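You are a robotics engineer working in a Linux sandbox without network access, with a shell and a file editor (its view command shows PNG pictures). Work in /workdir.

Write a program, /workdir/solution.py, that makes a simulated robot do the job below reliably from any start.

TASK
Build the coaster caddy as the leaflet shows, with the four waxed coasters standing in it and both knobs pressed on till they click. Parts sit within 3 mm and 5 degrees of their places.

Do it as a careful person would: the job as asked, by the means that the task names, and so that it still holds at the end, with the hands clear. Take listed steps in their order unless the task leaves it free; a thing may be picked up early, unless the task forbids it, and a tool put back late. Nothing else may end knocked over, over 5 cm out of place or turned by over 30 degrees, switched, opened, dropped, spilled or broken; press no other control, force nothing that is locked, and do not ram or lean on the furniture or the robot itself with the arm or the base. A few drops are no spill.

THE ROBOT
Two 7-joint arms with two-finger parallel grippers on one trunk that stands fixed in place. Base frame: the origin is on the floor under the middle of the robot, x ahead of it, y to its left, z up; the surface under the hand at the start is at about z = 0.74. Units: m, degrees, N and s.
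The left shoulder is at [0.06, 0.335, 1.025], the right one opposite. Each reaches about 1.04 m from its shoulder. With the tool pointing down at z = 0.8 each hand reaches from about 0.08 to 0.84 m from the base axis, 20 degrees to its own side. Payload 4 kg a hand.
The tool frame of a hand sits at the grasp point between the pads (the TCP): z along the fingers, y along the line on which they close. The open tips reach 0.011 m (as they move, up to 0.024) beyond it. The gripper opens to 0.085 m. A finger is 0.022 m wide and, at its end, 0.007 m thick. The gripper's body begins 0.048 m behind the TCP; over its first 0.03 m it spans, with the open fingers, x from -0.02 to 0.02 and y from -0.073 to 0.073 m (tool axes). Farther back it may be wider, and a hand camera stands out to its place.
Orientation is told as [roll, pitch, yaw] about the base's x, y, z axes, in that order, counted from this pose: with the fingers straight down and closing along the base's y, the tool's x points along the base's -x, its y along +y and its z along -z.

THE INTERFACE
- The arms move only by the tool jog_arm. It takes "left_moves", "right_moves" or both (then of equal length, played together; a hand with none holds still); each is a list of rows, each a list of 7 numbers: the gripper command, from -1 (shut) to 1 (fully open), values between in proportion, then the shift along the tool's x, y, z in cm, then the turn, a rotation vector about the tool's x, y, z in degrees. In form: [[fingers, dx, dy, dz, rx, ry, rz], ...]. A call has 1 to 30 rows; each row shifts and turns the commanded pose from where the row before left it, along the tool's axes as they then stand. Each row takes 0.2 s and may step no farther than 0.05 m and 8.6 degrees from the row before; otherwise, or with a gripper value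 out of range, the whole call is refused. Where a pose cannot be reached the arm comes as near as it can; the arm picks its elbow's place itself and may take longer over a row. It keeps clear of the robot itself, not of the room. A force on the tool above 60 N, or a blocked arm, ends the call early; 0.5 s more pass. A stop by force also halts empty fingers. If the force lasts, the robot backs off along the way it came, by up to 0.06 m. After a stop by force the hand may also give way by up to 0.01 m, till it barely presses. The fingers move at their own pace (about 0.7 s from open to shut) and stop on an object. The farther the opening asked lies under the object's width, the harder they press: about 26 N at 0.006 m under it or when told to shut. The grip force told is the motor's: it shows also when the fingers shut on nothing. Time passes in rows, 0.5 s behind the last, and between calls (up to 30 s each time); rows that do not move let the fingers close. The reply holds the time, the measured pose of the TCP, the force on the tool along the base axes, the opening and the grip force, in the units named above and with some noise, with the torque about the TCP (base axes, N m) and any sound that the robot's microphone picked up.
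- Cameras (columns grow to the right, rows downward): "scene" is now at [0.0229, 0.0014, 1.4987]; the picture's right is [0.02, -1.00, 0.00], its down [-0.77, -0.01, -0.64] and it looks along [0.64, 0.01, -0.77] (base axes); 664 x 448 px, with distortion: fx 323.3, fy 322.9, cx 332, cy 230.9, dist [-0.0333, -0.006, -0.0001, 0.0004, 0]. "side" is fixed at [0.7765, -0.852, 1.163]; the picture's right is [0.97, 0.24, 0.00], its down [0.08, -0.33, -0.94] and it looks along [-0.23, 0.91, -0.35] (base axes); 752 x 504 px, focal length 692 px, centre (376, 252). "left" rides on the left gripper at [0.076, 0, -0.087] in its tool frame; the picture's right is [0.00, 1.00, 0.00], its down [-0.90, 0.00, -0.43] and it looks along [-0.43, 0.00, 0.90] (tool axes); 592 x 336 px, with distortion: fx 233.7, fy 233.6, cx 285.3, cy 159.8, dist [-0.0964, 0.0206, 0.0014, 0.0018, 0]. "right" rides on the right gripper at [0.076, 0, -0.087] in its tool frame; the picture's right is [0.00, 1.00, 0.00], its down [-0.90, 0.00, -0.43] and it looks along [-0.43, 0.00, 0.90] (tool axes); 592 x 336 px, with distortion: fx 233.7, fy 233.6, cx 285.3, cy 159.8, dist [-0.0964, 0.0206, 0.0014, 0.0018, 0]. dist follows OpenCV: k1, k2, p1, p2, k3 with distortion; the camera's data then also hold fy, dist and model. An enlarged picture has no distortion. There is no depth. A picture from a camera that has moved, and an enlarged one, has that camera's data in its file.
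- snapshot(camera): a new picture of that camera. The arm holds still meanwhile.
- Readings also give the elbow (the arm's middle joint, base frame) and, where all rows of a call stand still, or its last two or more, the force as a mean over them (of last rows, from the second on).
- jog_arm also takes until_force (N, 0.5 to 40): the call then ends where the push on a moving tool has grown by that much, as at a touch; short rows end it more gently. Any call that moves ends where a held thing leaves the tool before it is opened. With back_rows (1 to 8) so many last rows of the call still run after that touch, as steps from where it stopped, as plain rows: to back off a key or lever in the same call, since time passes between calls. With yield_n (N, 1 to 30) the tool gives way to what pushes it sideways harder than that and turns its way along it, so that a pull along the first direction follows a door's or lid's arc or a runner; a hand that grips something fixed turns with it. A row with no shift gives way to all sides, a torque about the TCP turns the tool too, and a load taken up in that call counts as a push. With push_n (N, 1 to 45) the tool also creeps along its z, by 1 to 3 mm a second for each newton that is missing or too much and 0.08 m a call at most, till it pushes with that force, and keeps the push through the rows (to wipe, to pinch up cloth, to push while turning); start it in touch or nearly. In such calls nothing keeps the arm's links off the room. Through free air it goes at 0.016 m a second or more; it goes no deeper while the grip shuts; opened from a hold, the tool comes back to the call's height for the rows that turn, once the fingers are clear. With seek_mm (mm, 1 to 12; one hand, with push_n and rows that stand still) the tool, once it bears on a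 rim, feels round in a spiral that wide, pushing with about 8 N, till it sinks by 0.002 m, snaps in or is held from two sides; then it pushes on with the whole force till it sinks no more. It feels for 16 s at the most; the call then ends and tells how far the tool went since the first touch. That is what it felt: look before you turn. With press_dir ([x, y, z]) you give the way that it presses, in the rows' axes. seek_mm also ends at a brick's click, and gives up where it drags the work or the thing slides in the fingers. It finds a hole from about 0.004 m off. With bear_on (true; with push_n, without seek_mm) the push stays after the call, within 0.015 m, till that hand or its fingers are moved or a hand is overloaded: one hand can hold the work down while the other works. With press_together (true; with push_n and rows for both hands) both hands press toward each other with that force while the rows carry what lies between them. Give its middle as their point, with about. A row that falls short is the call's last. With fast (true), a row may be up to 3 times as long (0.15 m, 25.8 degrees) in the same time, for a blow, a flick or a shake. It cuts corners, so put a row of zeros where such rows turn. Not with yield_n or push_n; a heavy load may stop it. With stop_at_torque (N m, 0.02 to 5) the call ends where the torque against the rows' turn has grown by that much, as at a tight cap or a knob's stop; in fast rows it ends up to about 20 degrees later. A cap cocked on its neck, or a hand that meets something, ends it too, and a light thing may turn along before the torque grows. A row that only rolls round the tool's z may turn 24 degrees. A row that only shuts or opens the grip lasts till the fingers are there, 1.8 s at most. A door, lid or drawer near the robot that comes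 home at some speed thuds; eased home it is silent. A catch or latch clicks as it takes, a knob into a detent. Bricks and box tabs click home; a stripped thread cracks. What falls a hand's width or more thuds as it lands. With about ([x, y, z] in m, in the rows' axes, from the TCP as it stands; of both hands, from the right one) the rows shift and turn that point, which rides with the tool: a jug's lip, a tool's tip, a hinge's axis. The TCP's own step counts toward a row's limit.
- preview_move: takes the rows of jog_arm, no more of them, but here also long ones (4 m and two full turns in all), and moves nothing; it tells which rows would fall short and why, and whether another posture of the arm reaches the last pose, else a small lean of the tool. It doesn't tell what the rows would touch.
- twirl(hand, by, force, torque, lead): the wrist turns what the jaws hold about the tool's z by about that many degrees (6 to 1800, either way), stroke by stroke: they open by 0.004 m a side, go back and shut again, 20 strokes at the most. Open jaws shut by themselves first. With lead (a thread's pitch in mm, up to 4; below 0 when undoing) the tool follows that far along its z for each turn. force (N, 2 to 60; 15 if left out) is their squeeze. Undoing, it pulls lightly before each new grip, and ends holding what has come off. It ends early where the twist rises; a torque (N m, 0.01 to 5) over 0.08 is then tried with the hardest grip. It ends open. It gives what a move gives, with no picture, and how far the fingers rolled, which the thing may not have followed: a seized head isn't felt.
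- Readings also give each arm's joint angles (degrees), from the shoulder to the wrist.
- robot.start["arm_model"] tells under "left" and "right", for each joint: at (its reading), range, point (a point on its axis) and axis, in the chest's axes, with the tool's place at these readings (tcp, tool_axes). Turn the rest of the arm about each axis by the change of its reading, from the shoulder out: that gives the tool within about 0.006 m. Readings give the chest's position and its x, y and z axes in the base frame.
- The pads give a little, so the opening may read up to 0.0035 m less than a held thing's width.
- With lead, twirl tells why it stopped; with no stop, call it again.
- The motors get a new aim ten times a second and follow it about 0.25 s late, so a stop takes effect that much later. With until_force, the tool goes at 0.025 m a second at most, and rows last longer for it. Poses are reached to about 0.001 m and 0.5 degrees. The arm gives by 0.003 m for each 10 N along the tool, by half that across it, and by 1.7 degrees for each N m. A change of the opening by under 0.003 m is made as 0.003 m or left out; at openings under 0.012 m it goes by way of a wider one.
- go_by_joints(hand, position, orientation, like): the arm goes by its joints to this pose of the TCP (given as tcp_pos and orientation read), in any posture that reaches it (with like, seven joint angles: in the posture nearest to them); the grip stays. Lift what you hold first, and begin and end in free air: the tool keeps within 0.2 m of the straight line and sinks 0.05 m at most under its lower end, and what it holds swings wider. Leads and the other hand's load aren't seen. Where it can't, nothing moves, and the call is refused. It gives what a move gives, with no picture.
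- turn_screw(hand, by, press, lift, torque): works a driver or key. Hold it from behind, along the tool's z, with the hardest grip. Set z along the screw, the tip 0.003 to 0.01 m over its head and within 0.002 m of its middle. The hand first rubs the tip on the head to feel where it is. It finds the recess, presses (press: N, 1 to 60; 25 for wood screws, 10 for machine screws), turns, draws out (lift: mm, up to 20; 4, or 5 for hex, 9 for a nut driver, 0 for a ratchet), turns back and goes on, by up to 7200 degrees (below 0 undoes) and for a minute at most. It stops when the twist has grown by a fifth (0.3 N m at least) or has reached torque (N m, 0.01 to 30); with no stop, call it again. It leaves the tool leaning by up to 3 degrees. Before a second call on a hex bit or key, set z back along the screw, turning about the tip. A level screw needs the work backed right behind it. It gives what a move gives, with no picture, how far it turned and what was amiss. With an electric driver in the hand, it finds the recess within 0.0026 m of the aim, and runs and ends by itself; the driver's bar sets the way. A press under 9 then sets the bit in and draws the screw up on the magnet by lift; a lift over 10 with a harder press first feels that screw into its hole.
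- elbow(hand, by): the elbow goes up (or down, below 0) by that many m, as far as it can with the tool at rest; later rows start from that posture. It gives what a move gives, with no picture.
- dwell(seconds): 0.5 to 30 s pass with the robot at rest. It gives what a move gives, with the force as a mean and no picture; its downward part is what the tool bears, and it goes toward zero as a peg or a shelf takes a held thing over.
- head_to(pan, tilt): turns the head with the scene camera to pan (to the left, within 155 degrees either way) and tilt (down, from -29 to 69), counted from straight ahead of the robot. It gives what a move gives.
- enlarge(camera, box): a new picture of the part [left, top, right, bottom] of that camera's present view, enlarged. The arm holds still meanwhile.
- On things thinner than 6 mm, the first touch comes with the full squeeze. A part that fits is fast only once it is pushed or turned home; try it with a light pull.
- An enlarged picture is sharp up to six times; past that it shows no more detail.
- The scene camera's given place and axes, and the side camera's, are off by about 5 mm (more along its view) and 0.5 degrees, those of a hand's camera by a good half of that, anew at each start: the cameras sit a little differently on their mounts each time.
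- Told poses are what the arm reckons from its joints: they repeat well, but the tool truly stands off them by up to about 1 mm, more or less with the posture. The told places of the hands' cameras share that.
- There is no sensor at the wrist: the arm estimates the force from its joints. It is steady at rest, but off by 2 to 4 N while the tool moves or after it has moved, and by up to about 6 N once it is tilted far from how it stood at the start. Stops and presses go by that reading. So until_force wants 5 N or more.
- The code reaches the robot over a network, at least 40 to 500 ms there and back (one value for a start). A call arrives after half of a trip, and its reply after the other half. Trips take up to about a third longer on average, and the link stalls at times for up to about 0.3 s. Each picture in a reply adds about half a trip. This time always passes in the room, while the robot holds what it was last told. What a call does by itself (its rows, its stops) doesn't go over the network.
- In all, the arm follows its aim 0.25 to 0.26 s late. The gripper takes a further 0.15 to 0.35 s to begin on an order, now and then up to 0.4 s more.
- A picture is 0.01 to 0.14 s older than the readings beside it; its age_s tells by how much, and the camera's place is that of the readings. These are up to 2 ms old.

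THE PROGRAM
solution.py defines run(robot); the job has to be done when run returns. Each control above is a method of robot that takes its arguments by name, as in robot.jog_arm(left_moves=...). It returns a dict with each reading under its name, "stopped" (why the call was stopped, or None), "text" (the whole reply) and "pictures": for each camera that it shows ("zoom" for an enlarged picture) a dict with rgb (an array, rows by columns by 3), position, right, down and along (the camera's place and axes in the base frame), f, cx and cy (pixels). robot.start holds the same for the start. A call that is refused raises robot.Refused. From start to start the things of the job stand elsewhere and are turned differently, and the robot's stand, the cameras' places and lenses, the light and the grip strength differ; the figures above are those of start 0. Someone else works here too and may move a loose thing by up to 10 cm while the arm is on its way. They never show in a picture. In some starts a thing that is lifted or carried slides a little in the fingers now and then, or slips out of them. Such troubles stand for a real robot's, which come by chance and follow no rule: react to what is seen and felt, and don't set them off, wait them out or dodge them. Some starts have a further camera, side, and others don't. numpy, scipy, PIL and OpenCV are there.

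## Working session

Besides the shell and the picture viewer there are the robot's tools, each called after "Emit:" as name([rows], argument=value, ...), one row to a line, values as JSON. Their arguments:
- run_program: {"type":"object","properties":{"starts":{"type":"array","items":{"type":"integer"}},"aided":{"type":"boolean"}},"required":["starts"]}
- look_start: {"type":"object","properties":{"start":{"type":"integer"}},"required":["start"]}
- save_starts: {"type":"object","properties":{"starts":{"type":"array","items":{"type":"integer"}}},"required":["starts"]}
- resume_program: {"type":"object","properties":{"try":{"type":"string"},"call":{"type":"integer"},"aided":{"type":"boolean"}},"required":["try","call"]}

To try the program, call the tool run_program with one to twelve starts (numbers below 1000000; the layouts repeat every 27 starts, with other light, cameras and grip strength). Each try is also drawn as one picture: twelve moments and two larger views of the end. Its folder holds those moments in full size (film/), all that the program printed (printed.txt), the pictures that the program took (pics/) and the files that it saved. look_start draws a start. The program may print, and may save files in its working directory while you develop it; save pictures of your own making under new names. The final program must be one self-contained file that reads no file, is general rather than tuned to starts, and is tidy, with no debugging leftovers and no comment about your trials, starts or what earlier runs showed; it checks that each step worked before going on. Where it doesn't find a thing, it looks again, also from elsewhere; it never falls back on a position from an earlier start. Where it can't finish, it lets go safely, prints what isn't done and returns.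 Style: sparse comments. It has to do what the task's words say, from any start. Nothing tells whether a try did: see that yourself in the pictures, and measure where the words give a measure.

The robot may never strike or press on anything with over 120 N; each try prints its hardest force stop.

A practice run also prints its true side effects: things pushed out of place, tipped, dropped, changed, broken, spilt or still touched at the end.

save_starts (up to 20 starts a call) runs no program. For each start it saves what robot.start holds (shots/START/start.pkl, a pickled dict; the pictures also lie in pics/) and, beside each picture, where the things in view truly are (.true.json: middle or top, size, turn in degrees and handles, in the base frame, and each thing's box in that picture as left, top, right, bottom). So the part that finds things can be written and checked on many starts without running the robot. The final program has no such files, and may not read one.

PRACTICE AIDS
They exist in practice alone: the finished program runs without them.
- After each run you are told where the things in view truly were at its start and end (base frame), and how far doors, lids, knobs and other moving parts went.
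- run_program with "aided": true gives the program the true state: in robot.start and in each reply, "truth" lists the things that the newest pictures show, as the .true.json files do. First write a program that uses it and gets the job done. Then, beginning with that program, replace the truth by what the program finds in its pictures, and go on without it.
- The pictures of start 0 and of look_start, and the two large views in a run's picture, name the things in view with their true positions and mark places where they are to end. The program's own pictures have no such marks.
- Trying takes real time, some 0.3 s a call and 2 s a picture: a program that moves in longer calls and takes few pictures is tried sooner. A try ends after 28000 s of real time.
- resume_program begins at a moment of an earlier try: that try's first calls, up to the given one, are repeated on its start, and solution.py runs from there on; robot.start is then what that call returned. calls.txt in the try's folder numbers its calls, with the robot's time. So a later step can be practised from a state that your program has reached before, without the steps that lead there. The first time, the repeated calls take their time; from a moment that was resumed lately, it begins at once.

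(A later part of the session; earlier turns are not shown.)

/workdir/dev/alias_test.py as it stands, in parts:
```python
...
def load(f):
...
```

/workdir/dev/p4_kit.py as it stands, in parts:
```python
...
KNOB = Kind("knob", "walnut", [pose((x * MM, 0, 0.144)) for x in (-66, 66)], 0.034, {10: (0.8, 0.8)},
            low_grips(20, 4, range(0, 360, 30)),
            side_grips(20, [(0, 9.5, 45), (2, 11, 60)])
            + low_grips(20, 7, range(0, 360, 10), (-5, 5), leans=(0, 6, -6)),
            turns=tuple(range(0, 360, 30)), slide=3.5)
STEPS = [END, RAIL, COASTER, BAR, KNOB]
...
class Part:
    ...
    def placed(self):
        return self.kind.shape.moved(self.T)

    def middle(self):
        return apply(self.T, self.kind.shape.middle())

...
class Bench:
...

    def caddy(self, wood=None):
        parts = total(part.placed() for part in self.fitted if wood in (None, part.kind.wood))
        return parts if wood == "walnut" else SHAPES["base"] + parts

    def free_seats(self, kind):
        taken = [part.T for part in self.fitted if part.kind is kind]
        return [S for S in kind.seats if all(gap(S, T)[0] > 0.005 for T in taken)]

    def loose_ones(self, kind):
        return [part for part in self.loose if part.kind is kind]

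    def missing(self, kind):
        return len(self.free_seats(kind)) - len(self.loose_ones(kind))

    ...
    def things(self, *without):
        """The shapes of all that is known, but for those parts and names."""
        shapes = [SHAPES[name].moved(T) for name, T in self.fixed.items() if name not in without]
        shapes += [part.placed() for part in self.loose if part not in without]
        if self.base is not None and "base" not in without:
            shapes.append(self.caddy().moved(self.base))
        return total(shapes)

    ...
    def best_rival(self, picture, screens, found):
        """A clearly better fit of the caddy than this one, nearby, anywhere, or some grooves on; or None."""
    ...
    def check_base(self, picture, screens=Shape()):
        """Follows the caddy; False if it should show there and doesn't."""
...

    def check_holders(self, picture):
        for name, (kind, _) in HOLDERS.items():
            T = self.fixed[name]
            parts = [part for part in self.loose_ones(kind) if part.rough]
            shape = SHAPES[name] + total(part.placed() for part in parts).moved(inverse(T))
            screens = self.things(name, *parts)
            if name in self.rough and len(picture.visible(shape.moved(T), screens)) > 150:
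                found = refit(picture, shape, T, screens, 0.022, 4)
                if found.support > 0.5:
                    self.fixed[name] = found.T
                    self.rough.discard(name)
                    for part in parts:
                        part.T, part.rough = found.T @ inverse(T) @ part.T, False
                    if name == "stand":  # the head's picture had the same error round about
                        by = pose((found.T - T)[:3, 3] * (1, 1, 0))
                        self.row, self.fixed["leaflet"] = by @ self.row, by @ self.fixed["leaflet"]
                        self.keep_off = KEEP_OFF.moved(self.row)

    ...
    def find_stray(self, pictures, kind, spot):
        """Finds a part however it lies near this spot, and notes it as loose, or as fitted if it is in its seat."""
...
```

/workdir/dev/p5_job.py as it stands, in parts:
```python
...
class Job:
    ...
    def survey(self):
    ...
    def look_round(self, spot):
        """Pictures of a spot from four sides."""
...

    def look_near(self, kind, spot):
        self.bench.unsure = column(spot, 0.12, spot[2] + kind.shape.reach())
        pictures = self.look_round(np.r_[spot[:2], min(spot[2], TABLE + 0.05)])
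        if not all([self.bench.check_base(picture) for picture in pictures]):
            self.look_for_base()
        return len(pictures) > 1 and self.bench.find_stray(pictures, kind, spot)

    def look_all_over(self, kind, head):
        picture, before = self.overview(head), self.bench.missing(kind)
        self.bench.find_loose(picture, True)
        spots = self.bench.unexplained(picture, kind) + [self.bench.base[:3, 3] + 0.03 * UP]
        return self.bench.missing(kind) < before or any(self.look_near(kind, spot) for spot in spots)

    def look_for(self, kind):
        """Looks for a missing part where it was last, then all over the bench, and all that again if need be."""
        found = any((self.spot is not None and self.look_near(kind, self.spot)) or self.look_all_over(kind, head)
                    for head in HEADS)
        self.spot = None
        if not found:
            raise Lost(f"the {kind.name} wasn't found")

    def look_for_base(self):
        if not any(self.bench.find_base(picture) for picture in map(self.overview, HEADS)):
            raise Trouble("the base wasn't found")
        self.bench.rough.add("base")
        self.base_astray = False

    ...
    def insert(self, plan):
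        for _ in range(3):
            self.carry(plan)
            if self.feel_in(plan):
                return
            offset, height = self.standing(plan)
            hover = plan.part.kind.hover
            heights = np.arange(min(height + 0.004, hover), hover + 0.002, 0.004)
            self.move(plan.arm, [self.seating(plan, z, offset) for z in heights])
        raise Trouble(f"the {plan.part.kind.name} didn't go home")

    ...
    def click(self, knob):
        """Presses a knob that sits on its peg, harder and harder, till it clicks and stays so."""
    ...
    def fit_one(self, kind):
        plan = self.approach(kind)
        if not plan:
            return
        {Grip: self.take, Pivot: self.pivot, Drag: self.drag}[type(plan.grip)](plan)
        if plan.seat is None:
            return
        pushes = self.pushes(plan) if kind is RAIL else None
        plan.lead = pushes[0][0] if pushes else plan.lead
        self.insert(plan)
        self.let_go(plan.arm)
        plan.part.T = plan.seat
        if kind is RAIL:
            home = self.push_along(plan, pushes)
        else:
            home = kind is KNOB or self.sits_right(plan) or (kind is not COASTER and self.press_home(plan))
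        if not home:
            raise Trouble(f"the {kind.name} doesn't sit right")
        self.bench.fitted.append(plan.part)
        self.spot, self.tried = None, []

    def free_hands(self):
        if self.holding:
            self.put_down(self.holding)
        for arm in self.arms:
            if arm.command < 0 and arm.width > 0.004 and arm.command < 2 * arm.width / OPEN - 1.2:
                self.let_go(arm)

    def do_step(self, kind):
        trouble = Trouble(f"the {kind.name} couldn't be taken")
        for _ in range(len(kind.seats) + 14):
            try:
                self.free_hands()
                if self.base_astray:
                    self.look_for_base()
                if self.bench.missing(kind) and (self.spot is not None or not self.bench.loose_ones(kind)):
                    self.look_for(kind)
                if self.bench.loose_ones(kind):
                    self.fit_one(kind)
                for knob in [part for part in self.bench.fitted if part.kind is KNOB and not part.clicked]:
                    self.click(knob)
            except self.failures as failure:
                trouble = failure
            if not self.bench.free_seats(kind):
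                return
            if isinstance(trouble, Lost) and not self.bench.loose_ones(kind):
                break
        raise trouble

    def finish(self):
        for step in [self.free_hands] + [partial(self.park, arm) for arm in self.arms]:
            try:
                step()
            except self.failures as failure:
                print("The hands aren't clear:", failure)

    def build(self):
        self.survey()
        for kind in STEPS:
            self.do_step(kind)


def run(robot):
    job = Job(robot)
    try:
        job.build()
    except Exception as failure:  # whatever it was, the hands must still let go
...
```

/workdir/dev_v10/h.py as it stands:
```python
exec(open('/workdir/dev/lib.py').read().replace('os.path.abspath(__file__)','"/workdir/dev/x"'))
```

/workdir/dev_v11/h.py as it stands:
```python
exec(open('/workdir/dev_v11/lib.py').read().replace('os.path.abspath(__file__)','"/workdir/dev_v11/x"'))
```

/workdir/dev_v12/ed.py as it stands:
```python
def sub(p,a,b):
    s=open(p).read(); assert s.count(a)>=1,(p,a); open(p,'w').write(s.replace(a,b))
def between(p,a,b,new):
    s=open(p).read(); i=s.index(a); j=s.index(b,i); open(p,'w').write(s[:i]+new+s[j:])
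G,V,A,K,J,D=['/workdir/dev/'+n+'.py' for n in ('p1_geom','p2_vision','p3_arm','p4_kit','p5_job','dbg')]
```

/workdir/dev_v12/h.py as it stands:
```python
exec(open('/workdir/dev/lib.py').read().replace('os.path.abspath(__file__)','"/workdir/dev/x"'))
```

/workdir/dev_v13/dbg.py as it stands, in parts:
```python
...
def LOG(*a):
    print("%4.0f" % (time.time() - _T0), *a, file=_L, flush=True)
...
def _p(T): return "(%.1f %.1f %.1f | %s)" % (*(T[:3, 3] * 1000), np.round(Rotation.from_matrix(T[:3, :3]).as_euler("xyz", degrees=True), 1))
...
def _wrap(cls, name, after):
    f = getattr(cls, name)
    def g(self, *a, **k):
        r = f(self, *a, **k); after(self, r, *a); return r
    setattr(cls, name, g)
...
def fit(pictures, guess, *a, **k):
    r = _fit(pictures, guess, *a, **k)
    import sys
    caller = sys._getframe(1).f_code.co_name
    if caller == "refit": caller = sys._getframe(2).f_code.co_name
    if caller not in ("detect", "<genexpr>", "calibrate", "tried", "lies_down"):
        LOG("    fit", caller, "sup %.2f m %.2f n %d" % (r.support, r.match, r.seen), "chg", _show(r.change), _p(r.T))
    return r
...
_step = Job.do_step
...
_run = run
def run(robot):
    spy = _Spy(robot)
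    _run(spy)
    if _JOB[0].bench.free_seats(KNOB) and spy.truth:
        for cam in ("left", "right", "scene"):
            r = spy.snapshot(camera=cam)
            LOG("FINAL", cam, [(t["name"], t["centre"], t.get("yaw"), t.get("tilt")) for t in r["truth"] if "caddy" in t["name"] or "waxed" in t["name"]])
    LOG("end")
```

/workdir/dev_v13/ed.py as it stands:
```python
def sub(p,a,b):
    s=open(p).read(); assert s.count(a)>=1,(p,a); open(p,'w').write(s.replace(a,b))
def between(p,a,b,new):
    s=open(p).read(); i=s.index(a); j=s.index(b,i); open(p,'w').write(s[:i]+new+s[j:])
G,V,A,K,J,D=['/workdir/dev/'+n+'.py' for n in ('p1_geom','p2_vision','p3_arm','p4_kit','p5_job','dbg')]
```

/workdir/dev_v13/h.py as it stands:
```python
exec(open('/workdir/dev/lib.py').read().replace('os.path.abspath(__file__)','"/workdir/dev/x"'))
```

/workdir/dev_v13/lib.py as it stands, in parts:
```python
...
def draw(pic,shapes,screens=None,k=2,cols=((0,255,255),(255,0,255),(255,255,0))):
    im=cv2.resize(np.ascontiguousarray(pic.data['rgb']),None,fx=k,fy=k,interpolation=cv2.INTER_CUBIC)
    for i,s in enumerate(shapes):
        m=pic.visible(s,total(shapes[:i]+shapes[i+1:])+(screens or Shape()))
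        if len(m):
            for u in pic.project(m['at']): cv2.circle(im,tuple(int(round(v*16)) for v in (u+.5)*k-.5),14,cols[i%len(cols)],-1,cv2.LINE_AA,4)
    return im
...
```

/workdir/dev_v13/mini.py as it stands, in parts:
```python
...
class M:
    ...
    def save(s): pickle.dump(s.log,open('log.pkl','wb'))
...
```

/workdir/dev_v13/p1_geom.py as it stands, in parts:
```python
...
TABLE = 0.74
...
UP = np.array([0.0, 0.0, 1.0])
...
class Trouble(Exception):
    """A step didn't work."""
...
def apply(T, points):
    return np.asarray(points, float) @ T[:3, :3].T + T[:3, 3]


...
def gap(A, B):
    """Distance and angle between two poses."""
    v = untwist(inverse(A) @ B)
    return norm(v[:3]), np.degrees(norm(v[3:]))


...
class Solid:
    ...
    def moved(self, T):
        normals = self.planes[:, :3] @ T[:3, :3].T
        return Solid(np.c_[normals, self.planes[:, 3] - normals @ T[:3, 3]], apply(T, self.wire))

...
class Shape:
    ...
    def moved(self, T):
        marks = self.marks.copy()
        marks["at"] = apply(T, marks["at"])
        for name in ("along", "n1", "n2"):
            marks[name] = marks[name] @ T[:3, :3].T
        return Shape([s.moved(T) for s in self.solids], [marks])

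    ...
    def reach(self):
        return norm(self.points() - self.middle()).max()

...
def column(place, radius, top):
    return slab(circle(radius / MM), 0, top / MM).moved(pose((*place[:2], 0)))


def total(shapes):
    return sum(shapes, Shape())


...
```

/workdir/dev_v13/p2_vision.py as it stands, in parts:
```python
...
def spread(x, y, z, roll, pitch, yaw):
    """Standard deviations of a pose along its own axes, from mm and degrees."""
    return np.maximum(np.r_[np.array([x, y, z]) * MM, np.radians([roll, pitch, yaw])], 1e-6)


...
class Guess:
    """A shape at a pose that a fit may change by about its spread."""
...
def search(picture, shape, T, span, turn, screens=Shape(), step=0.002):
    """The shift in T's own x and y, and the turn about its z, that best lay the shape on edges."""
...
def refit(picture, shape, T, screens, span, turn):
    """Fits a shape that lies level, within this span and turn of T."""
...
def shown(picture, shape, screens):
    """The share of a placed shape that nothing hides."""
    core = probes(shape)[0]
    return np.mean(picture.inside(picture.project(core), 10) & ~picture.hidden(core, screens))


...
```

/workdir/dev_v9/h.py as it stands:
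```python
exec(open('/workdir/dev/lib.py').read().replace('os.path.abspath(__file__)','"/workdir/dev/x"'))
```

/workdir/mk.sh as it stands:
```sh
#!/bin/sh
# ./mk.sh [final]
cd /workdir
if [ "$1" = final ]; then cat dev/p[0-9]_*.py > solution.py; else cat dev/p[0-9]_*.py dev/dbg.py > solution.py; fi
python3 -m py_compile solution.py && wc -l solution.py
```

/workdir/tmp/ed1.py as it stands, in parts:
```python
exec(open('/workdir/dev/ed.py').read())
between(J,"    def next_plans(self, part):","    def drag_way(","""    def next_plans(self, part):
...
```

```bash
cd /workdir && grep -n "class Trouble" -A10 dev/p*.py && python3 - <<'E'
exec(open('/workdir/dev/ed.py').read())
sub(K,'''    def caddy(self, wood=None):
        parts = total(part.placed() for part in self.fitted if wood in (None, part.kind.wood))
''','''    def caddy(self, wood=None, without=()):
        parts = total(part.placed() for part in self.fitted if wood in (None, part.kind.wood) and part not in without)
''')
sub(K,"            shapes.append(self.caddy().moved(self.base))","            shapes.append(self.caddy(without=without).moved(self.base))")
sub(K,'''    def loose_ones(self, kind):''','''    def next_kind(self):
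        return next((kind for kind in STEPS if self.free_seats(kind)), None)

    def loose_ones(self, kind):''')
sub(K,'''    def check_holders(self, picture):''','''    def gone(self, pictures, part):
        """Whether a part that has passed for fitted plainly isn't in its seat."""
        shape, seat, screens = part.kind.shape, self.base @ part.T, self.things(part)
        matches = [fit([picture], Guess(shape, seat, spread(1, 1, 1, 1, 1, 0.5)), screens, 0.002).match
                   for picture in pictures if shown(picture, shape.moved(seat), screens) > 0.5]
        return len(matches) > 1 and max(matches) < 0.42

    def check_holders(self, picture):''')
between(J,"    def look_near(self, kind, spot):","    def look_all_over",'''    def follow_base(self, pictures):
        if not all([self.bench.check_base(picture) for picture in pictures]):
            self.look_for_base()
            for picture in pictures:
                self.bench.check_base(picture)

    def look_near(self, kind, spot):
        self.bench.unsure = column(spot, 0.12, spot[2] + kind.shape.reach())
        pictures = self.look_round(np.r_[spot[:2], min(spot[2], TABLE + 0.05)])
        self.follow_base(pictures)
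        return len(pictures) > 1 and self.bench.find_stray(pictures, kind, spot)

    def inspect(self):
        """Looks the caddy over, and has the parts that have left their seats looked for."""
        bench = self.bench
        pictures = self.look_round(bench.base[:3, 3] + 0.03 * UP)
        self.follow_base(pictures)
        for part in [part for part in bench.fitted if "base" not in bench.rough and bench.gone(pictures, part)]:
            bench.fitted.remove(part)
            self.spot = apply(bench.base, part.middle())

''')
sub(J,'''raise Trouble(f"the {plan.part.kind.name} didn't go home")''','''raise Misfit(f"the {plan.part.kind.name} didn't go home")''')
sub(J,'''raise Trouble(f"the {kind.name} doesn't sit right")''','''raise Misfit(f"the {kind.name} doesn't sit right")''')
between(J,"    def do_step(self, kind):","    def finish(self):",'''    def do_step(self, kind):
        """Fits all parts of a kind, unless an earlier step turns out to be undone."""
        trouble, misfits = Trouble(f"the {kind.name} couldn't be taken"), 0
        for _ in range(len(kind.seats) + 14):
            try:
                self.free_hands()
                if self.base_astray:
                    self.look_for_base()
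                if self.bench.missing(kind) and (self.spot is not None or not self.bench.loose_ones(kind)):
                    self.look_for(kind)
                if misfits > 1:
                    misfits = 0
                    self.inspect()
                elif self.bench.loose_ones(kind):
                    self.fit_one(kind)
                for knob in [part for part in self.bench.fitted if part.kind is KNOB and not part.clicked]:
                    self.click(knob)
            except self.failures as failure:
                trouble, misfits = failure, misfits + isinstance(failure, Misfit)
            if self.bench.next_kind() is not kind:
                return
            if isinstance(trouble, Lost) and not self.bench.loose_ones(kind):
                break
        raise trouble

''')
between(J,"    def build(self):","def run(robot):",'''    def build(self):
        self.survey()
        for _ in range(3 * len(STEPS)):
            self.do_step(self.bench.next_kind())
            if not self.bench.next_kind():
                return
        raise Trouble("the parts don't stay in their places")


''')
E
grep -n "do_step\|Job.build\|check_base" dev/dbg.py tmp/e[5-7].py
```

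```text
dev/p1_geom.py:23:class Trouble(Exception):
dev/p1_geom.py-24-    """A step didn't work."""
dev/p1_geom.py-25-
dev/p1_geom.py-26-
dev/p1_geom.py-27-class Lost(Trouble):
dev/p1_geom.py-28-    """A part was looked for everywhere in vain."""
dev/p1_geom.py-29-
dev/p1_geom.py-30-
dev/p1_geom.py-31-# ---------------------------------------------------------------- poses
dev/p1_geom.py-32-
dev/p1_geom.py-33-def pose(p=(0, 0, 0), yaw=0.0, pitch=0.0, roll=0.0):
dev/dbg.py:123:_step = Job.do_step
dev/dbg.py:124:Job.do_step = lambda self, kind: self.bench.free_seats(kind) and _step(self, kind)
tmp/e5.py:2:_ds = Job.do_step
tmp/e5.py:6:Job.do_step = _ds2
tmp/e6.py:2:_ds = Job.do_step
tmp/e6.py:6:Job.do_step = _ds2
tmp/e7.py:2:_ds = Job.do_step
tmp/e7.py:6:Job.do_step = _ds2
```

```bash
cd /workdir && python3 - <<'E'
exec(open('/workdir/dev/ed.py').read())
sub(G,'''class Lost(Trouble):''','''class Misfit(Trouble):
    """A part didn't go into its seat."""


class Lost(Trouble):''')
sub(K,'''    def next_kind(self):
        return next((kind for kind in STEPS if self.free_seats(kind)), None)
''','''    def unclicked(self):
        return [part for part in self.fitted if part.kind is KNOB and not part.clicked]

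    def next_kind(self):
        return next((kind for kind in STEPS if self.free_seats(kind)), KNOB if self.unclicked() else None)
''')
sub(J,"for knob in [part for part in self.bench.fitted if part.kind is KNOB and not part.clicked]:","for knob in self.bench.unclicked():")
sub(D,"Job.do_step = lambda self, kind: self.bench.free_seats(kind) and _step(self, kind)\n","""_wrap(Bench, "gone", lambda s, r, pics, part: LOG("NOTE gone?", part.kind.name, r))
_wrap(Bench, "best_rival", lambda s, r, *a: r and LOG("NOTE rival sup %.2f m %.2f" % (r.support, r.match), _p(r.T)))
""")
E
sed -n 55,135p dev/dbg.py; cat tmp/e6.py
```

```text
    if m != s.camera_match: LOG("calibrate", s.side, round(s.camera_match, 2), _show(untwist(inverse(CAMERA) @ s.camera)))
Arm.calibrate = _cal2
_wrap(Job, "choose", lambda s, r, *a: LOG("PLAN", r.part.kind.name, type(r.grip).__name__, r.arm.side, "cost %.2f" % r.cost, "part", _p(r.part.T), "grip", _p(r.grip.T @ DOWN), "rock %.0f" % gap(r.grip.rock, np.eye(4))[1], "seat", r.seat is not None and _p(r.seat), r.tilt))
_fit = fit
def fit(pictures, guess, *a, **k):
    r = _fit(pictures, guess, *a, **k)
    import sys
    caller = sys._getframe(1).f_code.co_name
    if caller == "refit": caller = sys._getframe(2).f_code.co_name
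    if caller not in ("detect", "<genexpr>", "calibrate", "tried", "lies_down"):
        LOG("    fit", caller, "sup %.2f m %.2f n %d" % (r.support, r.match, r.seen), "chg", _show(r.change), _p(r.T))
    return r
def _truth(s, r, *a):
    for t in s.robot.truth or []:
        if "caddy" in t["name"] and "leaflet" not in t["name"] or "waxed" in t["name"]:
            b = s.bench.base
            if norm(np.array(t["centre"][:2]) - b[:2, 3]) < 0.09:
                LOG("      true", t["name"], np.round(apply(inverse(b), t["centre"]) * 1000, 1), "yaw", round(wrap(t["yaw"] - heading(b)), 1), "tilt", t["tilt"])
_wrap(Job, "sits_right", _truth)
def _held_truth(s, r, *a):
    arm, part, G = a[0].arm, a[0].part, a[0].G
    mid = {"end piece": 0.071, "rail": 0.011, "coaster": 0.0475, "handle bar": 0.006, "knob": 0.011}[part.kind.name]
    c = apply(arm.T @ G, (0, 0, mid))
    ts = [t for t in s.robot.truth or [] if part.kind.name in t["name"]]
    if ts:
        t = min(ts, key=lambda t: norm(t["centre"] - c))
        bs = [u for u in s.robot.truth if u["name"] == "caddy base"]
        eb = (bs[0]["centre"] - apply(s.bench.base, (0, 0, -0.01))) if bs else np.zeros(3)
        LOG("      HELD true-believed", np.round((t["centre"] - c) @ (arm.T @ G)[:3, :3] * 1000, 1), "tilt", t["tilt"], "rel", np.round((t["centre"] - c - eb) @ (arm.T @ G)[:3, :3] * 1000, 1))
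_wrap(Watch, "slid", lambda s, r, *a: LOG("    SLIDE" if r else "    held", "[ %d ] weight %.2f" % (not r, s.weight.sum())))
_wrap(Arm, "go_home", lambda s, r, *a: LOG("NOTE home", s.side, s.joints, s.reply["stopped"], _p(s.T)))
_sight = Job.sight
def _sight2(self, plan):
    try: _sight(self, plan)
    finally: _held_truth(self, None, plan)
Job.sight = _sight2
def _touched(s, r, plan):
    LOG("NOTE touch", r); s.robot.snapshot(camera=plan.arm.side) if s.robot.truth else 0; _truth(s, r)
_wrap(Job, "press_home", _touched)
_wrap(Bench, "lies_down", lambda s, r, *a: r and LOG("NOTE lies down"))
_wrap(Job, "feel_top", lambda s, r, *a: LOG("NOTE proud %.1f" % (r * 1000)))
_wrap(Job, "pushes", lambda s, r, *a: LOG("NOTE pushes", [(e, a.side, _p(T @ DOWN)) for e, a, T in r]))
_wrap(Job, "standing", lambda s, r, *a: LOG("      at", r[0], "h %.1f" % (r[1] * 1000)))
_KINDS = {k.name: k for k in STEPS}
def _dump(job):
    b = job.bench
    pickle.dump(dict(base=b.base, fixed=b.fixed, rough=b.rough, row=b.row, keep_off=[(q.planes, q.wire) for q in b.keep_off.solids],
                     loose=[(p.kind.name, p.T, p.rough, p.stray) for p in b.loose], fitted=[(p.kind.name, p.T) for p in b.fitted], spot=job.spot,
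                     arms=[(a.camera, a.aim, a.command) for a in job.arms]), open("s%03d.pkl" % _N[0], "wb"))
    LOG("STATE at call", _N[0])
def _restore(job, st):
    b = job.bench
    b.base, b.fixed, b.rough, b.keep_off = st["base"], st["fixed"], st["rough"], Shape([Solid(*q) for q in st["keep_off"]])
    b.row = st["row"]
    job.spot = st.get("spot"); b.loose = [Part(_KINDS[n], *r) for n, *r in st["loose"]]; b.fitted = [Part(_KINDS[n], T, clicked=True) for n, T in st["fitted"]]
    for a, v in zip(job.arms, st["arms"]): a.camera, a.aim, a.command = v; a.camera_match = 1
_fit_one = Job.fit_one
def _fit_one2(self, kind):
    _dump(self); return _fit_one(self, kind)
Job.fit_one = _fit_one2
def _located(s, r, pictures, kind, spot):
    b = s
    LOG("LOCATED", kind.name, r, "loose", [(_p(p.T), np.round(p.middle() * 1000, 1)) for p in b.loose if p.stray], "fitted", len(b.fitted))
    LOG("      truth", [(t["centre"], t.get("yaw"), t.get("tilt")) for t in _JOB[0].robot.truth or [] if kind.name in t["name"]])
_wrap(Bench, "find_stray", _located)
_loc = locate
def locate(*a):
    r = _loc(*a); LOG("  locate", r and "score %.2f match %.2f n %d %s" % (r.score, r.match, r.seen, _p(r.T))); return r
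_step = Job.do_step
_wrap(Bench, "gone", lambda s, r, pics, part: LOG("NOTE gone?", part.kind.name, r))
_wrap(Bench, "best_rival", lambda s, r, *a: r and LOG("NOTE rival sup %.2f m %.2f" % (r.support, r.match), _p(r.T)))
_init = Job.__init__
def _init2(self, robot):
    _JOB[0] = self; _init(self, robot)
Job.__init__ = _init2
_tinit = Trouble.__init__
Trouble.__init__ = lambda s, *a: ("couldn't be taken" in a[0] or LOG("TROUBLE", *a), _tinit(s, *a))[1]
_run = run
def run(robot):
    spy = _Spy(robot)
    _run(spy)

_ds = Job.do_step
def _ds2(self, kind):
    if kind in (COASTER, BAR, KNOB): raise Trouble("enough")
    _ds(self, kind)
Job.do_step = _ds2
```

```bash
cd /workdir && ./mk.sh && cat > dev/weak_test.py <<'E'
exec(open('/workdir/dev/alias_test.py').read().split("if __name__")[0])
import re,collections
rows={}
for f in sorted(glob.glob('/workdir/runs/06[4-9]_*/log.txt')+glob.glob('/workdir/runs/070_*/log.txt')):
    last=None
    for l in open(f):
        m=re.search(r'#(\d+) (snapshot|enlarge) (\w+)',l)
        if m: last=int(m[1])
        m=re.search(r'fit check_base sup ([\d.]+) m ([\d.]+) n (\d+)',l)
        if m and float(m[1])<0.72 and '229' not in f: rows[f[:-7]+'p%03d.pkl'%last]=float(m[1])
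res=collections.Counter()
for f in sorted(rows)[int(sys.argv[1])::2]:
    if not os.path.exists(f): continue
    st,b,p,scr=load(f)
    if st['tag']=='scene': continue
    B=b.base; rough='base' in b.rough; t=time.time(); ok=b.check_base(p,scr); d=gap(B,b.base)[0]
    res[ok,d>0.012]+=1
    if not ok or d>0.008: print(f[14:],rows[f],'rough' if rough else '',ok,'%.3f'%d,'held',st['held'] and st['held'][1],'%.1fs'%(time.time()-t),flush=True)
print(res)
E
(python3 dev/weak_test.py 0 > tmp/a1.txt 2>&1 &) ; python3 dev/weak_test.py 1 > tmp/a2.txt 2>&1; sleep 10; cat tmp/a1.txt tmp/a2.txt
```

```text
2467 solution.py
065_start151/p200.pkl 0.51  False 0.000 held None 1.6s
068_start217/p095.pkl 0.47  True 0.051 held None 1.2s
068_start218/p047.pkl 0.71  True 0.047 held None 1.1s
070_start225/p031.pkl 0.15  True 0.124 held None 1.2s
065_start140/p075.pkl 0.52  False 0.000 held None 1.3s
065_start151/p157.pkl 0.65  False 0.000 held None 1.6s
Counter({(True, np.False_): 26, (False, np.False_): 2})
```

```bash
cd /workdir && sleep 5; cat tmp/a1.txt | tail -2; cat > tmp/v.py <<'E'
exec(open('/workdir/dev/alias_test.py').read().split("if __name__")[0])
ims=[]
for f in ['065_start151/p200','065_start140/p075','065_start151/p157','068_start218/p047','068_start217/p095','070_start225/p031']:
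    st,b,p,scr=load('/workdir/runs/'+f+'.pkl'); s=scr+b.things('base')
    g=refit(p,b.caddy(),b.base,s,0,6); r=b.best_rival(p,s,g)
    print(f,'%.2f %.2f'%(g.support,g.match),r and '%.2f %.2f %.3f'%(r.support,r.match,gap(r.T,g.T)[0]),[(n,apply(T,(0,0,0)).round(3)) for n,T in st['fitted']][:0],len(st['fitted']))
    ims.append(draw(p,[b.caddy().moved(g.T)],s,k=1.2))
save('/workdir/tmp/o.png',ims,2)
E
python3 tmp/v.py
```

```text
070_start225/p031.pkl 0.15  True 0.124 held None 1.2s
Counter({(True, np.False_): 25, (True, np.True_): 3, (False, np.False_): 1})
065_start151/p200 0.51 0.36 None [] 3
065_start140/p075 0.52 0.35 None [] 2
065_start151/p157 0.46 0.39 None [] 1
068_start218/p047 0.25 0.17 0.76 0.64 0.046 [] 0
068_start217/p095 0.25 0.15 0.85 0.66 0.050 [] 0
070_start225/p031 0.12 0.10 0.96 0.78 0.124 [] 0
```

View /workdir/tmp/o.png

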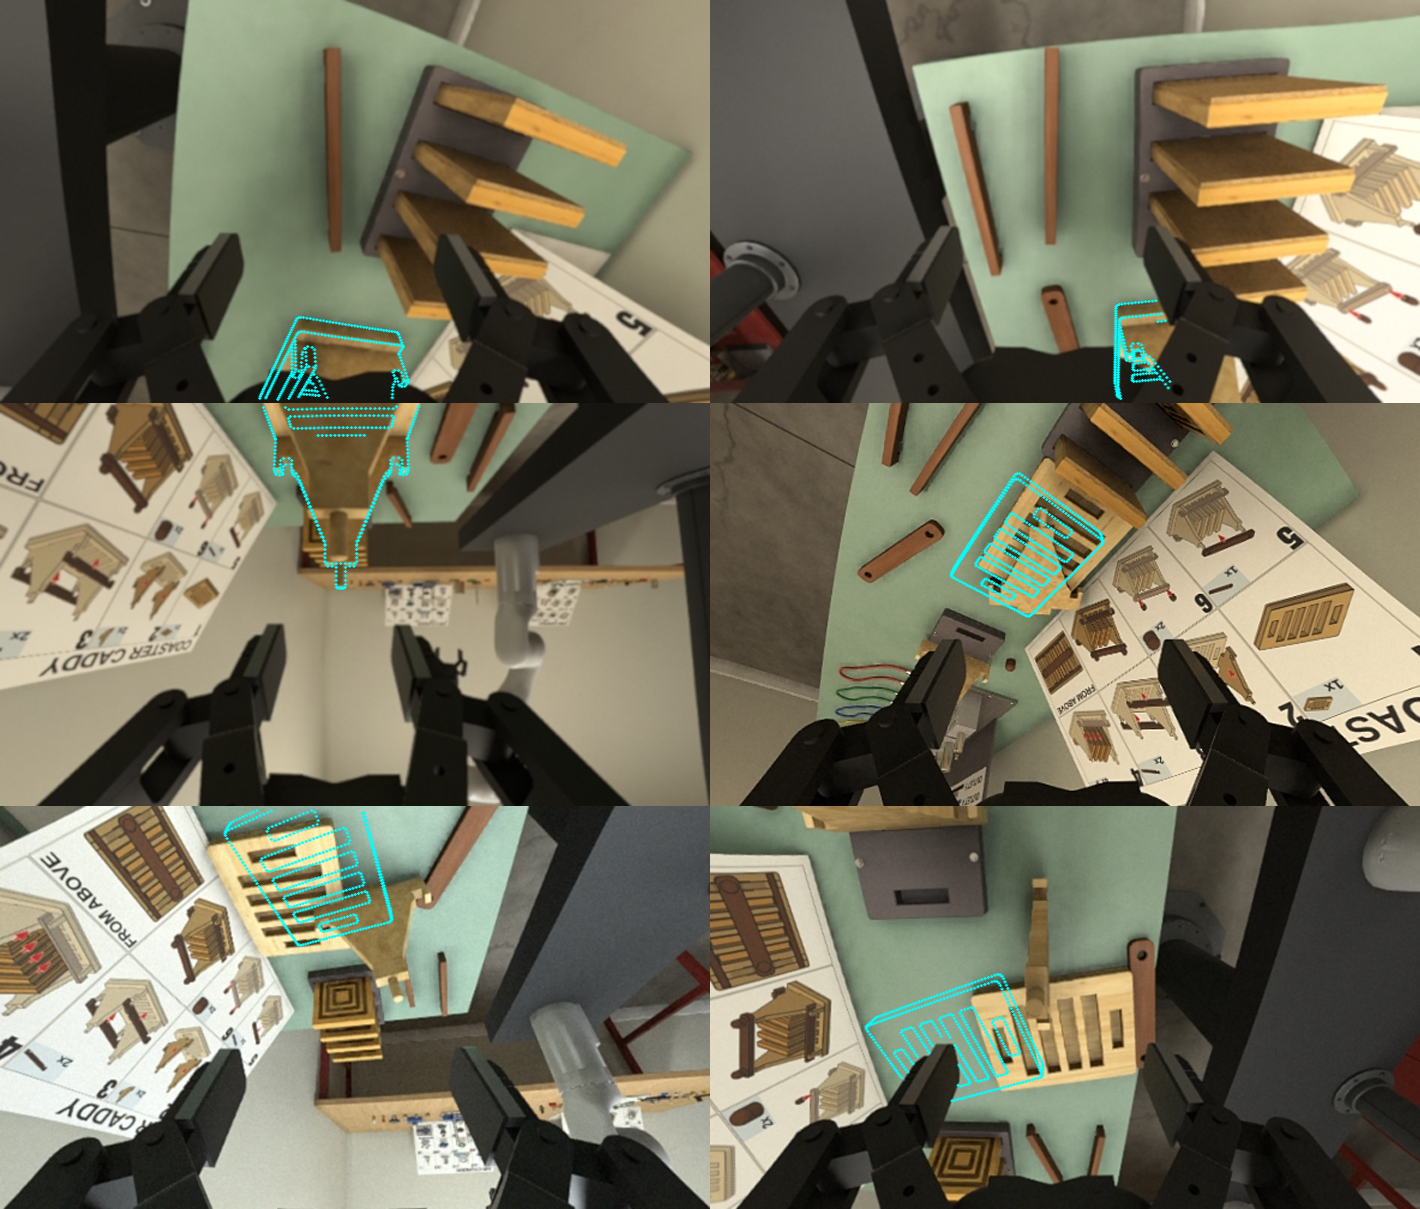

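```bash
cd /workdir && sed -n 9,75p runs/070_start225/log.txt | grep -v "check_part\|check_holders" | cut -c1-200; echo; sed -n 9,100p runs/068_start218/log.txt | grep -v "check_part\|check_holders" | cut -c1-200 | head -70
```

```text
  29 PLAN end piece Grip right cost 0.68 part (524.0 -270.3 760.0 | [0. 0. 0.]) grip (0.0 0.0 123.0 | [0. 0. 0.]) rock 0 seat (66.0 0.0 0.0 | [  0.   0. -90.]) 0
  30   #7 preview every row is in reach
  30   #8 t19 r 1  [0.1301, -0.75, 1.0796] [-0.2, -0.2, -130.1] F [-0.1, -0.9, 1.1] w 0.0851 J [-101   18  -30   81    9   83  122]  
  33   #9 t24 r 19  [0.5232, -0.2707, 0.9655] [0.0, -0.1, 0.2] F [-0.7, 0.1, 0.2] w 0.0851 J [-27  38 -59  88  34  74 144]  
  35   #11 snapshot right
  36     fit check_base sup 0.99 m 0.82 n 523 chg [-0.7   0.56 -1.59  0.06 -0.24  0.31] (529.0 -95.4 758.4 | [ 0.1 -0.2  0.3])
  37   #12 t28 r 5  [0.5357, -0.2724, 0.9662] [0.0, 0.0, 0.2] F [0.3, -0.2, 0.2] w 0.0276 J [-26  39 -59  85  34  75 145]  
  40   #13 t32 r 17 {'until_force': 10} [0.5355, -0.2728, 0.8818] [0.0, 0.1, 0.6] F [-0.2, 0.1, 0.0] w 0.0276 J [-25  45 -54  93  40  64 141]  
  41   #14 t33 r 2  [0.5355, -0.2728, 0.8833] [0.0, 0.1, 0.6] F [-0.1, 0.2, 0.4] w 0.012 J [-25  45 -54  92  40  64 141]  
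  43   #16 snapshot right
  49   #17 t40 r 24  [0.5923, -0.0744, 0.9193] [0.4, -0.3, -71.4] F [2.2, -1.1, 5.0] w 0.012 J [ 10  48 -34  64  26  74  67]  
  51   #18 t41 r 2 {'until_force': 9} [0.5927, -0.0739, 0.9193] [0.3, 0.3, -71.5] F [1.1, -2.5, 13.7] w 0.012 J [ 10  48 -34  64  26  75  67]  
  52   #20 snapshot right
  52     SLIDE [ 0 ] weight 6.50
  52 TROUBLE the end piece slid in the fingers
  54   #21 preview every row is in reach
  59   #22 t48 r 23  [0.4165, -0.211, 0.9109] [0.4, 1.3, -90.3] F [0.4, 2.9, 6.9] w 0.0152 J [-10  23 -37 111  16  50  55]  
  62   #23 t50 r 24 {'until_force': 12} [0.4178, -0.2111, 0.9129] [1.1, 1.5, -90.3] F [0.5, 0.1, 4.3] w 0.0137 J [-11  22 -37 111  16  50  56] STOP stopped in row 5 (right hand): F
  63   #24 t52 r 2  [0.4179, -0.2101, 0.914] [1.1, 1.5, -90.2] F [-0.8, 0.9, -0.1] w 0.0192 J [-11  22 -37 111  16  50  56]  
  65   #25 t54 r 9  [0.4162, -0.2123, 0.9805] [0.7, 1.6, -90.3] F [0.2, 0.3, 1.6] w 0.0192 J [-14  16 -39 104  10  62  61]  
  65 STATE at call 25
  66   #26 preview every row is in reach
  66 PLAN end piece Grip right cost 0.36 part (416.2 -214.8 753.5 | [  0.    0.  -90.2]) grip (0.0 0.0 123.0 | [  0.   0. 180.]) rock 0 seat (66.0 0.0 0.0 | [  0.   0. -90.]) 0
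  66   #27 preview every row is in reach
  67   #28 t56 r 1  [0.4162, -0.2122, 0.9802] [0.6, 1.6, -90.3] F [0.0, 0.4, 1.7] w 0.0192 J [-14  16 -39 104  10  62  61]  
  69   #29 t62 r 26  [0.4158, -0.2159, 0.9372] [0.2, -0.1, 90.0] F [-0.1, -0.3, 0.0] w 0.0847 J [  16   16   -1  109    0   55 -108]  
  72   #31 snapshot right
  72     fit check_base sup 0.12 m 0.10 n 427 chg [-0.53 -0.01 -0.36  0.02  0.05  0.87] (528.5 -95.4 759.6 | [0.  0.  0.9])
  72     fit check_base sup 0.15 m 0.13 n 426 chg [-0.27  1.73  0.11  0.02 -0.01  0.52] (504.8 -87.7 760.1 | [ 0.  -0.   0.5])
  75   #32 t66 r 4  [0.4238, -0.2197, 0.9364] [0.4, -0.2, 91.1] F [-0.5, 0.5, 0.6] w 0.0283 J [  15   17   -1  108    0   55 -106]  
  77   #33 t69 r 13 {'until_force': 10} [0.4236, -0.2194, 0.8762] [0.4, -0.2, 91.1] F [-0.1, 0.5, 0.7] w 0.0283 J [  14   23   -3  113    1   44 -107]  
  79   #34 t70 r 2  [0.4237, -0.2194, 0.8763] [-0.1, -0.1, 91.1] F [0.2, 0.7, 0.7] w 0.012 J [  14   23   -3  114    2   44 -107]  
  81   #36 snapshot right
  85   #37 t76 r 18  [0.4711, -0.105, 0.9134] [0.1, 0.1, 99.5] F [-0.3, 1.1, -0.8] w 0.012 J [  26   29   -4   94    3   58 -112]  
  87   #38 t76 r 1 {'until_force': 9} [0.4711, -0.1053, 0.9123] [0.0, 0.1, 99.5] F [-0.4, 1.1, -0.1] w 0.012 J [  26   29   -4   94    3   57 -111]  
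  89   #40 snapshot right
  89     held [ 1 ] weight 0.00
  89     fit sight sup 0.66 m 0.48 n 93 chg [ 0.    0.16  0.    0.16  0.   -0.09] (470.8 -105.3 912.3 | [-179.8   -0.1  -80.4])
  89     fit check_base sup 0.99 m 0.81 n 433 chg [ 0.62 -0.15 -0.99  0.08  0.06 -0.08] (407.0 -116.0 759.0 | [ 0.1  0.1 -0.1])
  91   #41 t80 r 8 {'until_force': 7} [0.4716, -0.1064, 0.8985] [0.1, 0.1, 99.5] F [0.4, 0.0, 0.2] w 0.012 J [  26   30   -4   95    3   55 -111]  
  91       at [ 1.15 -0.68] h 15.7
  93   #42 t83 r 19 {'until_force': 7} [0.4722, -0.1054, 0.8911] [0.0, 0.1, 99.5] F [-0.8, -0.5, 0.6] w 0.012 J [  26   31   -4   95    3   54 -111] STOP stopped in row 11 (right hand): F
  93       at [0.26 0.29] h 8.3
  95   #43 t84 r 2  [0.4722, -0.1054, 0.8911] [0.1, 0.1, 99.5] F [-0.8, -0.5, 0.3] w 0.0243 J [  26   31   -4   95    3   54 -111]  
  96   #44 t86 r 9  [0.4722, -0.1055, 0.9613] [0.0, 0.0, 99.5] F [-0.7, -0.8, -0.1] w 0.0243 J [  26   26   -4   89    2   65 -111]  
  97   #45 t88 r 2  [0.4722, -0.1055, 0.9611] [0.0, 0.0, 99.5] F [-0.6, -0.7, 0.0] w 0.0503 J [  26   26   -4   89    2   65 -111]  
 100   #47 snapshot right
 100     fit check_base sup 0.97 m 0.81 n 440 chg [ 0.59 -0.17 -1.06  0.09  0.05 -0.09] (407.5 -116.1 758.9 | [ 0.1  0.1 -0.1])
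 100     fit sits_right sup 0.74 m 0.54 n 105 chg [ 2.56 -0.07  8.75  0.29  1.35  0.01] (473.0 -107.9 768.7 | [  0.3   1.4 -80.6])
 100     fit sits_right sup 0.76 m 0.64 n 21 chg [ 0.22 -0.    0.29  0.   -0.16  0.  ] (473.0 -108.1 769.0 | [  0.3   1.2 -80.6])
 101   #48 t91 r 2  [0.4722, -0.1055, 0.9611] [0.0, 0.0, 99.5] F [-0.8, -0.7, 0.0] w 0.0 J [  26   26   -4   89    2   65 -111]  
 102   #49 t92 r 2  [0.4723, -0.1058, 0.9712] [0.0, 0.0, 99.4] F [-0.2, 0.5, -0.5] w 0.0 J [  26   26   -4   88    2   67 -111]  
 103   #50 t94 r 7 {'until_force': 10} [0.4728, -0.1053, 0.9454] [0.0, 0.1, 99.4] F [-0.1, -0.4, 0.0] w 0.0 J [  26   27   -4   90    2   63 -111]  

  32 PLAN end piece Grip right cost 1.65 part (768.9 -96.2 760.0 | [ 0.   0.  45.3]) grip (-1.5 0.0 121.3 | [  0.  22. 180.]) rock 0 seat (66.0 0.0 0.0 | [  0.   0. -90.]) 0
  33   #7 preview every row is in reach
  34   #8 t22 r 1  [0.1292, -0.7492, 1.08] [-0.1, 0.2, -129.8] F [1.4, 0.0, 0.5] w 0.0852 J [-88  16  -9  81   2  83 129]  
  40   #9 t29 r 27  [0.7679, -0.0982, 0.9699] [0.0, 21.8, -134.6] F [-0.6, -1.0, 1.4] w 0.0852 J [  6  54 -23  42   9  67  26]  
  43   #11 snapshot right
  43     fit check_base sup 0.98 m 0.83 n 456 chg [-0.32  0.29 -1.91  0.12  0.11 -0.03] (645.7 33.6 758.1 | [ 0.1  0.1 -0. ])
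  46   #12 t32 r 5  [0.7823, -0.0995, 0.9699] [0.0, 22.1, -135.1] F [0.0, -1.0, 0.2] w 0.0275 J [  7  56 -23  37   9  69  27]  
  50   #13 t37 r 18 {'until_force': 10} [0.782, -0.099, 0.8804] [0.0, 22.0, -135.1] F [-1.0, -0.7, 1.2] w 0.0275 J [  5  59 -22  48   9  56  27]  
  52   #14 t39 r 2  [0.7819, -0.0989, 0.8807] [0.0, 22.1, -135.1] F [-1.0, -0.4, 1.3] w 0.0121 J [  5  59 -22  48  10  56  27]  
  55   #16 snapshot right
  65   #17 t47 r 27  [0.6363, 0.0411, 0.9119] [1.2, 22.1, -139.4] F [1.7, -2.5, 1.3] w 0.0145 J [ 24  44 -16  72  14  43  -1]  
  68   #18 t48 r 5  [0.5998, 0.0847, 0.9134] [-1.0, 22.2, -139.0] F [0.1, -0.6, 1.5] w 0.0 J [ 28  43 -16  73  13  43  -4] STOP stopped in row 5 (right hand): the held thing left the tool; the command
  68 TROUBLE the end piece slipped out
  69   #19 preview every row is in reach
  71   #20 t51 r 6  [0.5992, 0.0847, 1.0184] [-1.1, 22.2, -139.0] F [0.0, -0.5, 1.0] w 0.0 J [ 28  39 -18  62  11  58  -2]  
  77   #21 t58 r 27  [0.1639, -0.6907, 1.0732] [0.3, 1.6, -130.5] F [0.8, -0.2, 0.7] w 0.0848 J [-59   9  20  92  -5  80 129]  
  79   #22 t59 r 2  [0.1295, -0.7498, 1.08] [-0.1, 0.3, -130.0] F [0.6, 0.0, 0.4] w 0.0848 J [-67  16  19  82  -6  83 136]  
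  79   #23 preview every row is in reach
  80   #24 preview every row is in reach
  81   #25 t61 l 1  [0.1304, 0.7494, 1.08] [0.2, -0.1, 130.0] F [-0.2, -0.6, -0.1] w 0.0852 J [-104   19  -34   81   11   84  120]  
  87   #26 t67 l 26  [0.4782, 0.0443, 1.0156] [0.0, -29.9, 19.2] F [-1.2, -0.5, 0.9] w 0.0852 J [ 14  32 -58  93  59  76  75]  
  91   #28 snapshot left
  92   #29 preview every row is in reach
  92   #30 preview every row is in reach
  94   #31 t71 l 1  [0.478, 0.0431, 1.0143] [0.0, -29.9, 19.2] F [-1.0, -0.3, 1.4] w 0.0852 J [ 14  32 -58  93  59  76  74]  
  99   #32 t78 l 27  [0.5797, 0.1191, 1.0198] [9.6, 1.5, -160.7] F [-1.1, -1.7, 0.3] w 0.0852 J [  2  34 -29  70  10  72 -48]  
 103   #33 t80 l 9  [0.6122, 0.1443, 1.0115] [0.0, -15.2, -100.8] F [1.3, -1.2, 0.4] w 0.0852 J [  2  40 -18  58  -4  82 -95]  
 107   #35 snapshot left
 108   #36 preview every row is in reach
 108   #37 preview every row is in reach
 109   #38 t83 l 1  [0.6122, 0.1445, 1.0118] [0.1, -15.1, -100.9] F [1.1, -1.1, 0.5] w 0.0852 J [  2  40 -18  58  -4  82 -95]  
 115   #39 t88 l 18  [0.6002, 0.0866, 1.019] [0.1, -0.2, 139.0] F [0.4, -0.6, -0.6] w 0.0852 J [ 10  46 -38  49  26  91   3]  
 119   #41 snapshot left
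 119   #42 preview every row is in reach
 120   #43 preview every row is in reach
 121   #44 t91 l 1  [0.6003, 0.0867, 1.02] [0.1, -0.2, 139.1] F [0.6, -0.6, -0.5] w 0.0852 J [ 10  46 -38  49  26  91   3]  
 125   #45 t96 l 22  [0.5417, 0.0974, 1.0118] [0.2, -15.2, -11.3] F [-0.5, -1.3, 0.9] w 0.0852 J [-11  41 -73  85  51  73 126]  
 129   #47 snapshot left
 129     fit check_base sup 0.28 m 0.19 n 523 chg [-0.25  0.65 -0.6  -0.04  0.05  1.18] (645.5 34.3 759.4 | [-0.   0.1  1.2])
 129     fit check_base sup 0.57 m 0.38 n 523 chg [ 2.12  1.75 -0.88 -0.26  0.09  2.7 ] (649.8 59.4 759.1 | [-0.3  0.1  4.3])
 129     fit check_base sup 0.47 m 0.34 n 523 chg [ 2.46  1.82 -0.59  0.08 -0.07  0.07] (652.3 61.2 759.4 | [ 0.1 -0.1  0.1])
 129     fit check_base sup 0.66 m 0.58 n 465 chg [-1.82 -0.43 -1.34  0.14  0.04 -0.02] (634.0 79.0 758.7 | [ 0.1  0.  -0. ])
 129     fit check_base sup 0.71 m 0.61 n 412 chg [ 0.69 -2.34 -1.64 -0.04 -0.05 -0.13] (634.7 76.6 758.4 | [-0.  -0.  -0.1])
 129     fit check_base sup 0.77 m 0.64 n 443 chg [-2.95  1.35 -1.63  0.05  0.05  0.04] (631.7 78.0 758.4 | [0.1 0.1 0. ])
 135   locate score 0.25 match 0.59 n 683 (726.6 30.7 763.7 | [  90.5   -1.2 -107.4])
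 135 LOCATED end piece True loose [('(726.6 30.7 766.0 | [  90.     0.  -107.4])', array([659.6,  51.7, 766. ]))] fitted 0
 135       truth []
 135 STATE at call 47
 142   #48 preview every row is in reach
 142 PLAN end piece Grip left cost 8.11 part (726.6 30.7 766.0 | [  90.     0.  -107.4]) grip (0.0 21.3 134.0 | [-0. 60. 90.]) rock 0 seat (66.0 0.0 0.0 | [  0.   0. -90.]) 0
 143   #49 preview every row is in reach
 144   #50 t107 l 1  [0.5424, 0.0976, 1.0122] [0.2, -15.2, -11.1] F [-0.6, -1.4, 0.7] w 0.0852 J [-11  41 -73  85  51  73 126]  
 146   #51 t109 l 5  [0.5984, 0.0709, 0.8746] [0.0, -29.7, -17.1] F [-1.0, -1.0, 2.4] w 0.0852 J [ -6  49 -58 102  83  45 104]  
 148   #53 snapshot left
 148     fit check_base sup 0.99 m 0.80 n 287 chg [ 2.01 -0.14 -1.42  0.16  0.05  0.08] (633.7 77.9 758.6 | [0.2 0.  0.1])
 149 STATE at call 53
 151   #54 preview every row is in reach
 151 PLAN end piece Grip left cost 1.21 part (726.1 31.3 766.0 | [  90.    -0.  -107.4]) grip (-0.0 21.1 -8.1 | [ 0. 78. 90.]) rock 0 seat False 0.0
 152   #55 preview every row is in reach
 153   #56 t113 l 1  [0.5987, 0.0711, 0.875] [0.0, -29.7, -17.1] F [-1.0, -1.1, 2.3] w 0.0852 J [ -6  49 -58 102  83  45 104]  
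 155   #57 t115 l 5  [0.7333, 0.0295, 0.8497] [0.0, -11.8, -17.3] F [-1.1, -0.7, -0.1] w 0.0852 J [ 10  71 -62  41  62  76 152]  
 157   #59 snapshot left
 159   #60 t118 l 4  [0.7345, 0.028, 0.8517] [0.0, -12.1, -17.4] F [-1.0, -0.6, 0.1] w 0.0665 J [ 10  71 -62  41  62  76 152]  
 163   #61 t122 l 13 {'until_force': 10} [0.7345, 0.0282, 0.7872] [0.0, -12.1, -17.4] F [-1.7, -1.4, 1.8] w 0.0665 J [  8  76 -61  45  65  70 149]  
 166   #62 t124 l 2  [0.7343, 0.0283, 0.7874] [-0.1, -12.1, -17.1] F [-1.7, -1.5, 1.7] w 0.05 J [  9  76 -61  45  65  70 148]  
 169   #64 snapshot left
 171   #65 preview every row is in reach
 179   #66 t133 l 27  [0.509, 0.0518, 0.8079] [0.0, -12.0, 44.6] F [0.2, -1.5, 0.2] w 0.05 J [ 11  55 -50  89  59  66  55]  
 185   #67 t137 l 17  [0.3879, 0.1713, 0.7976] [0.0, -12.1, 44.6] F [0.8, -0.6, -0.4] w 0.05 J [  1  43 -51 123  66  50  38]  
 189   #68 t141 l 22 {'until_force': 6} [0.3887, 0.1707, 0.7663] [0.5, -12.0, 44.5] F [0.6, -0.2, -1.0] w 0.05 J [  4  47 -47 124  71  47  33] STOP stopped in row 19 (left hand): F
```

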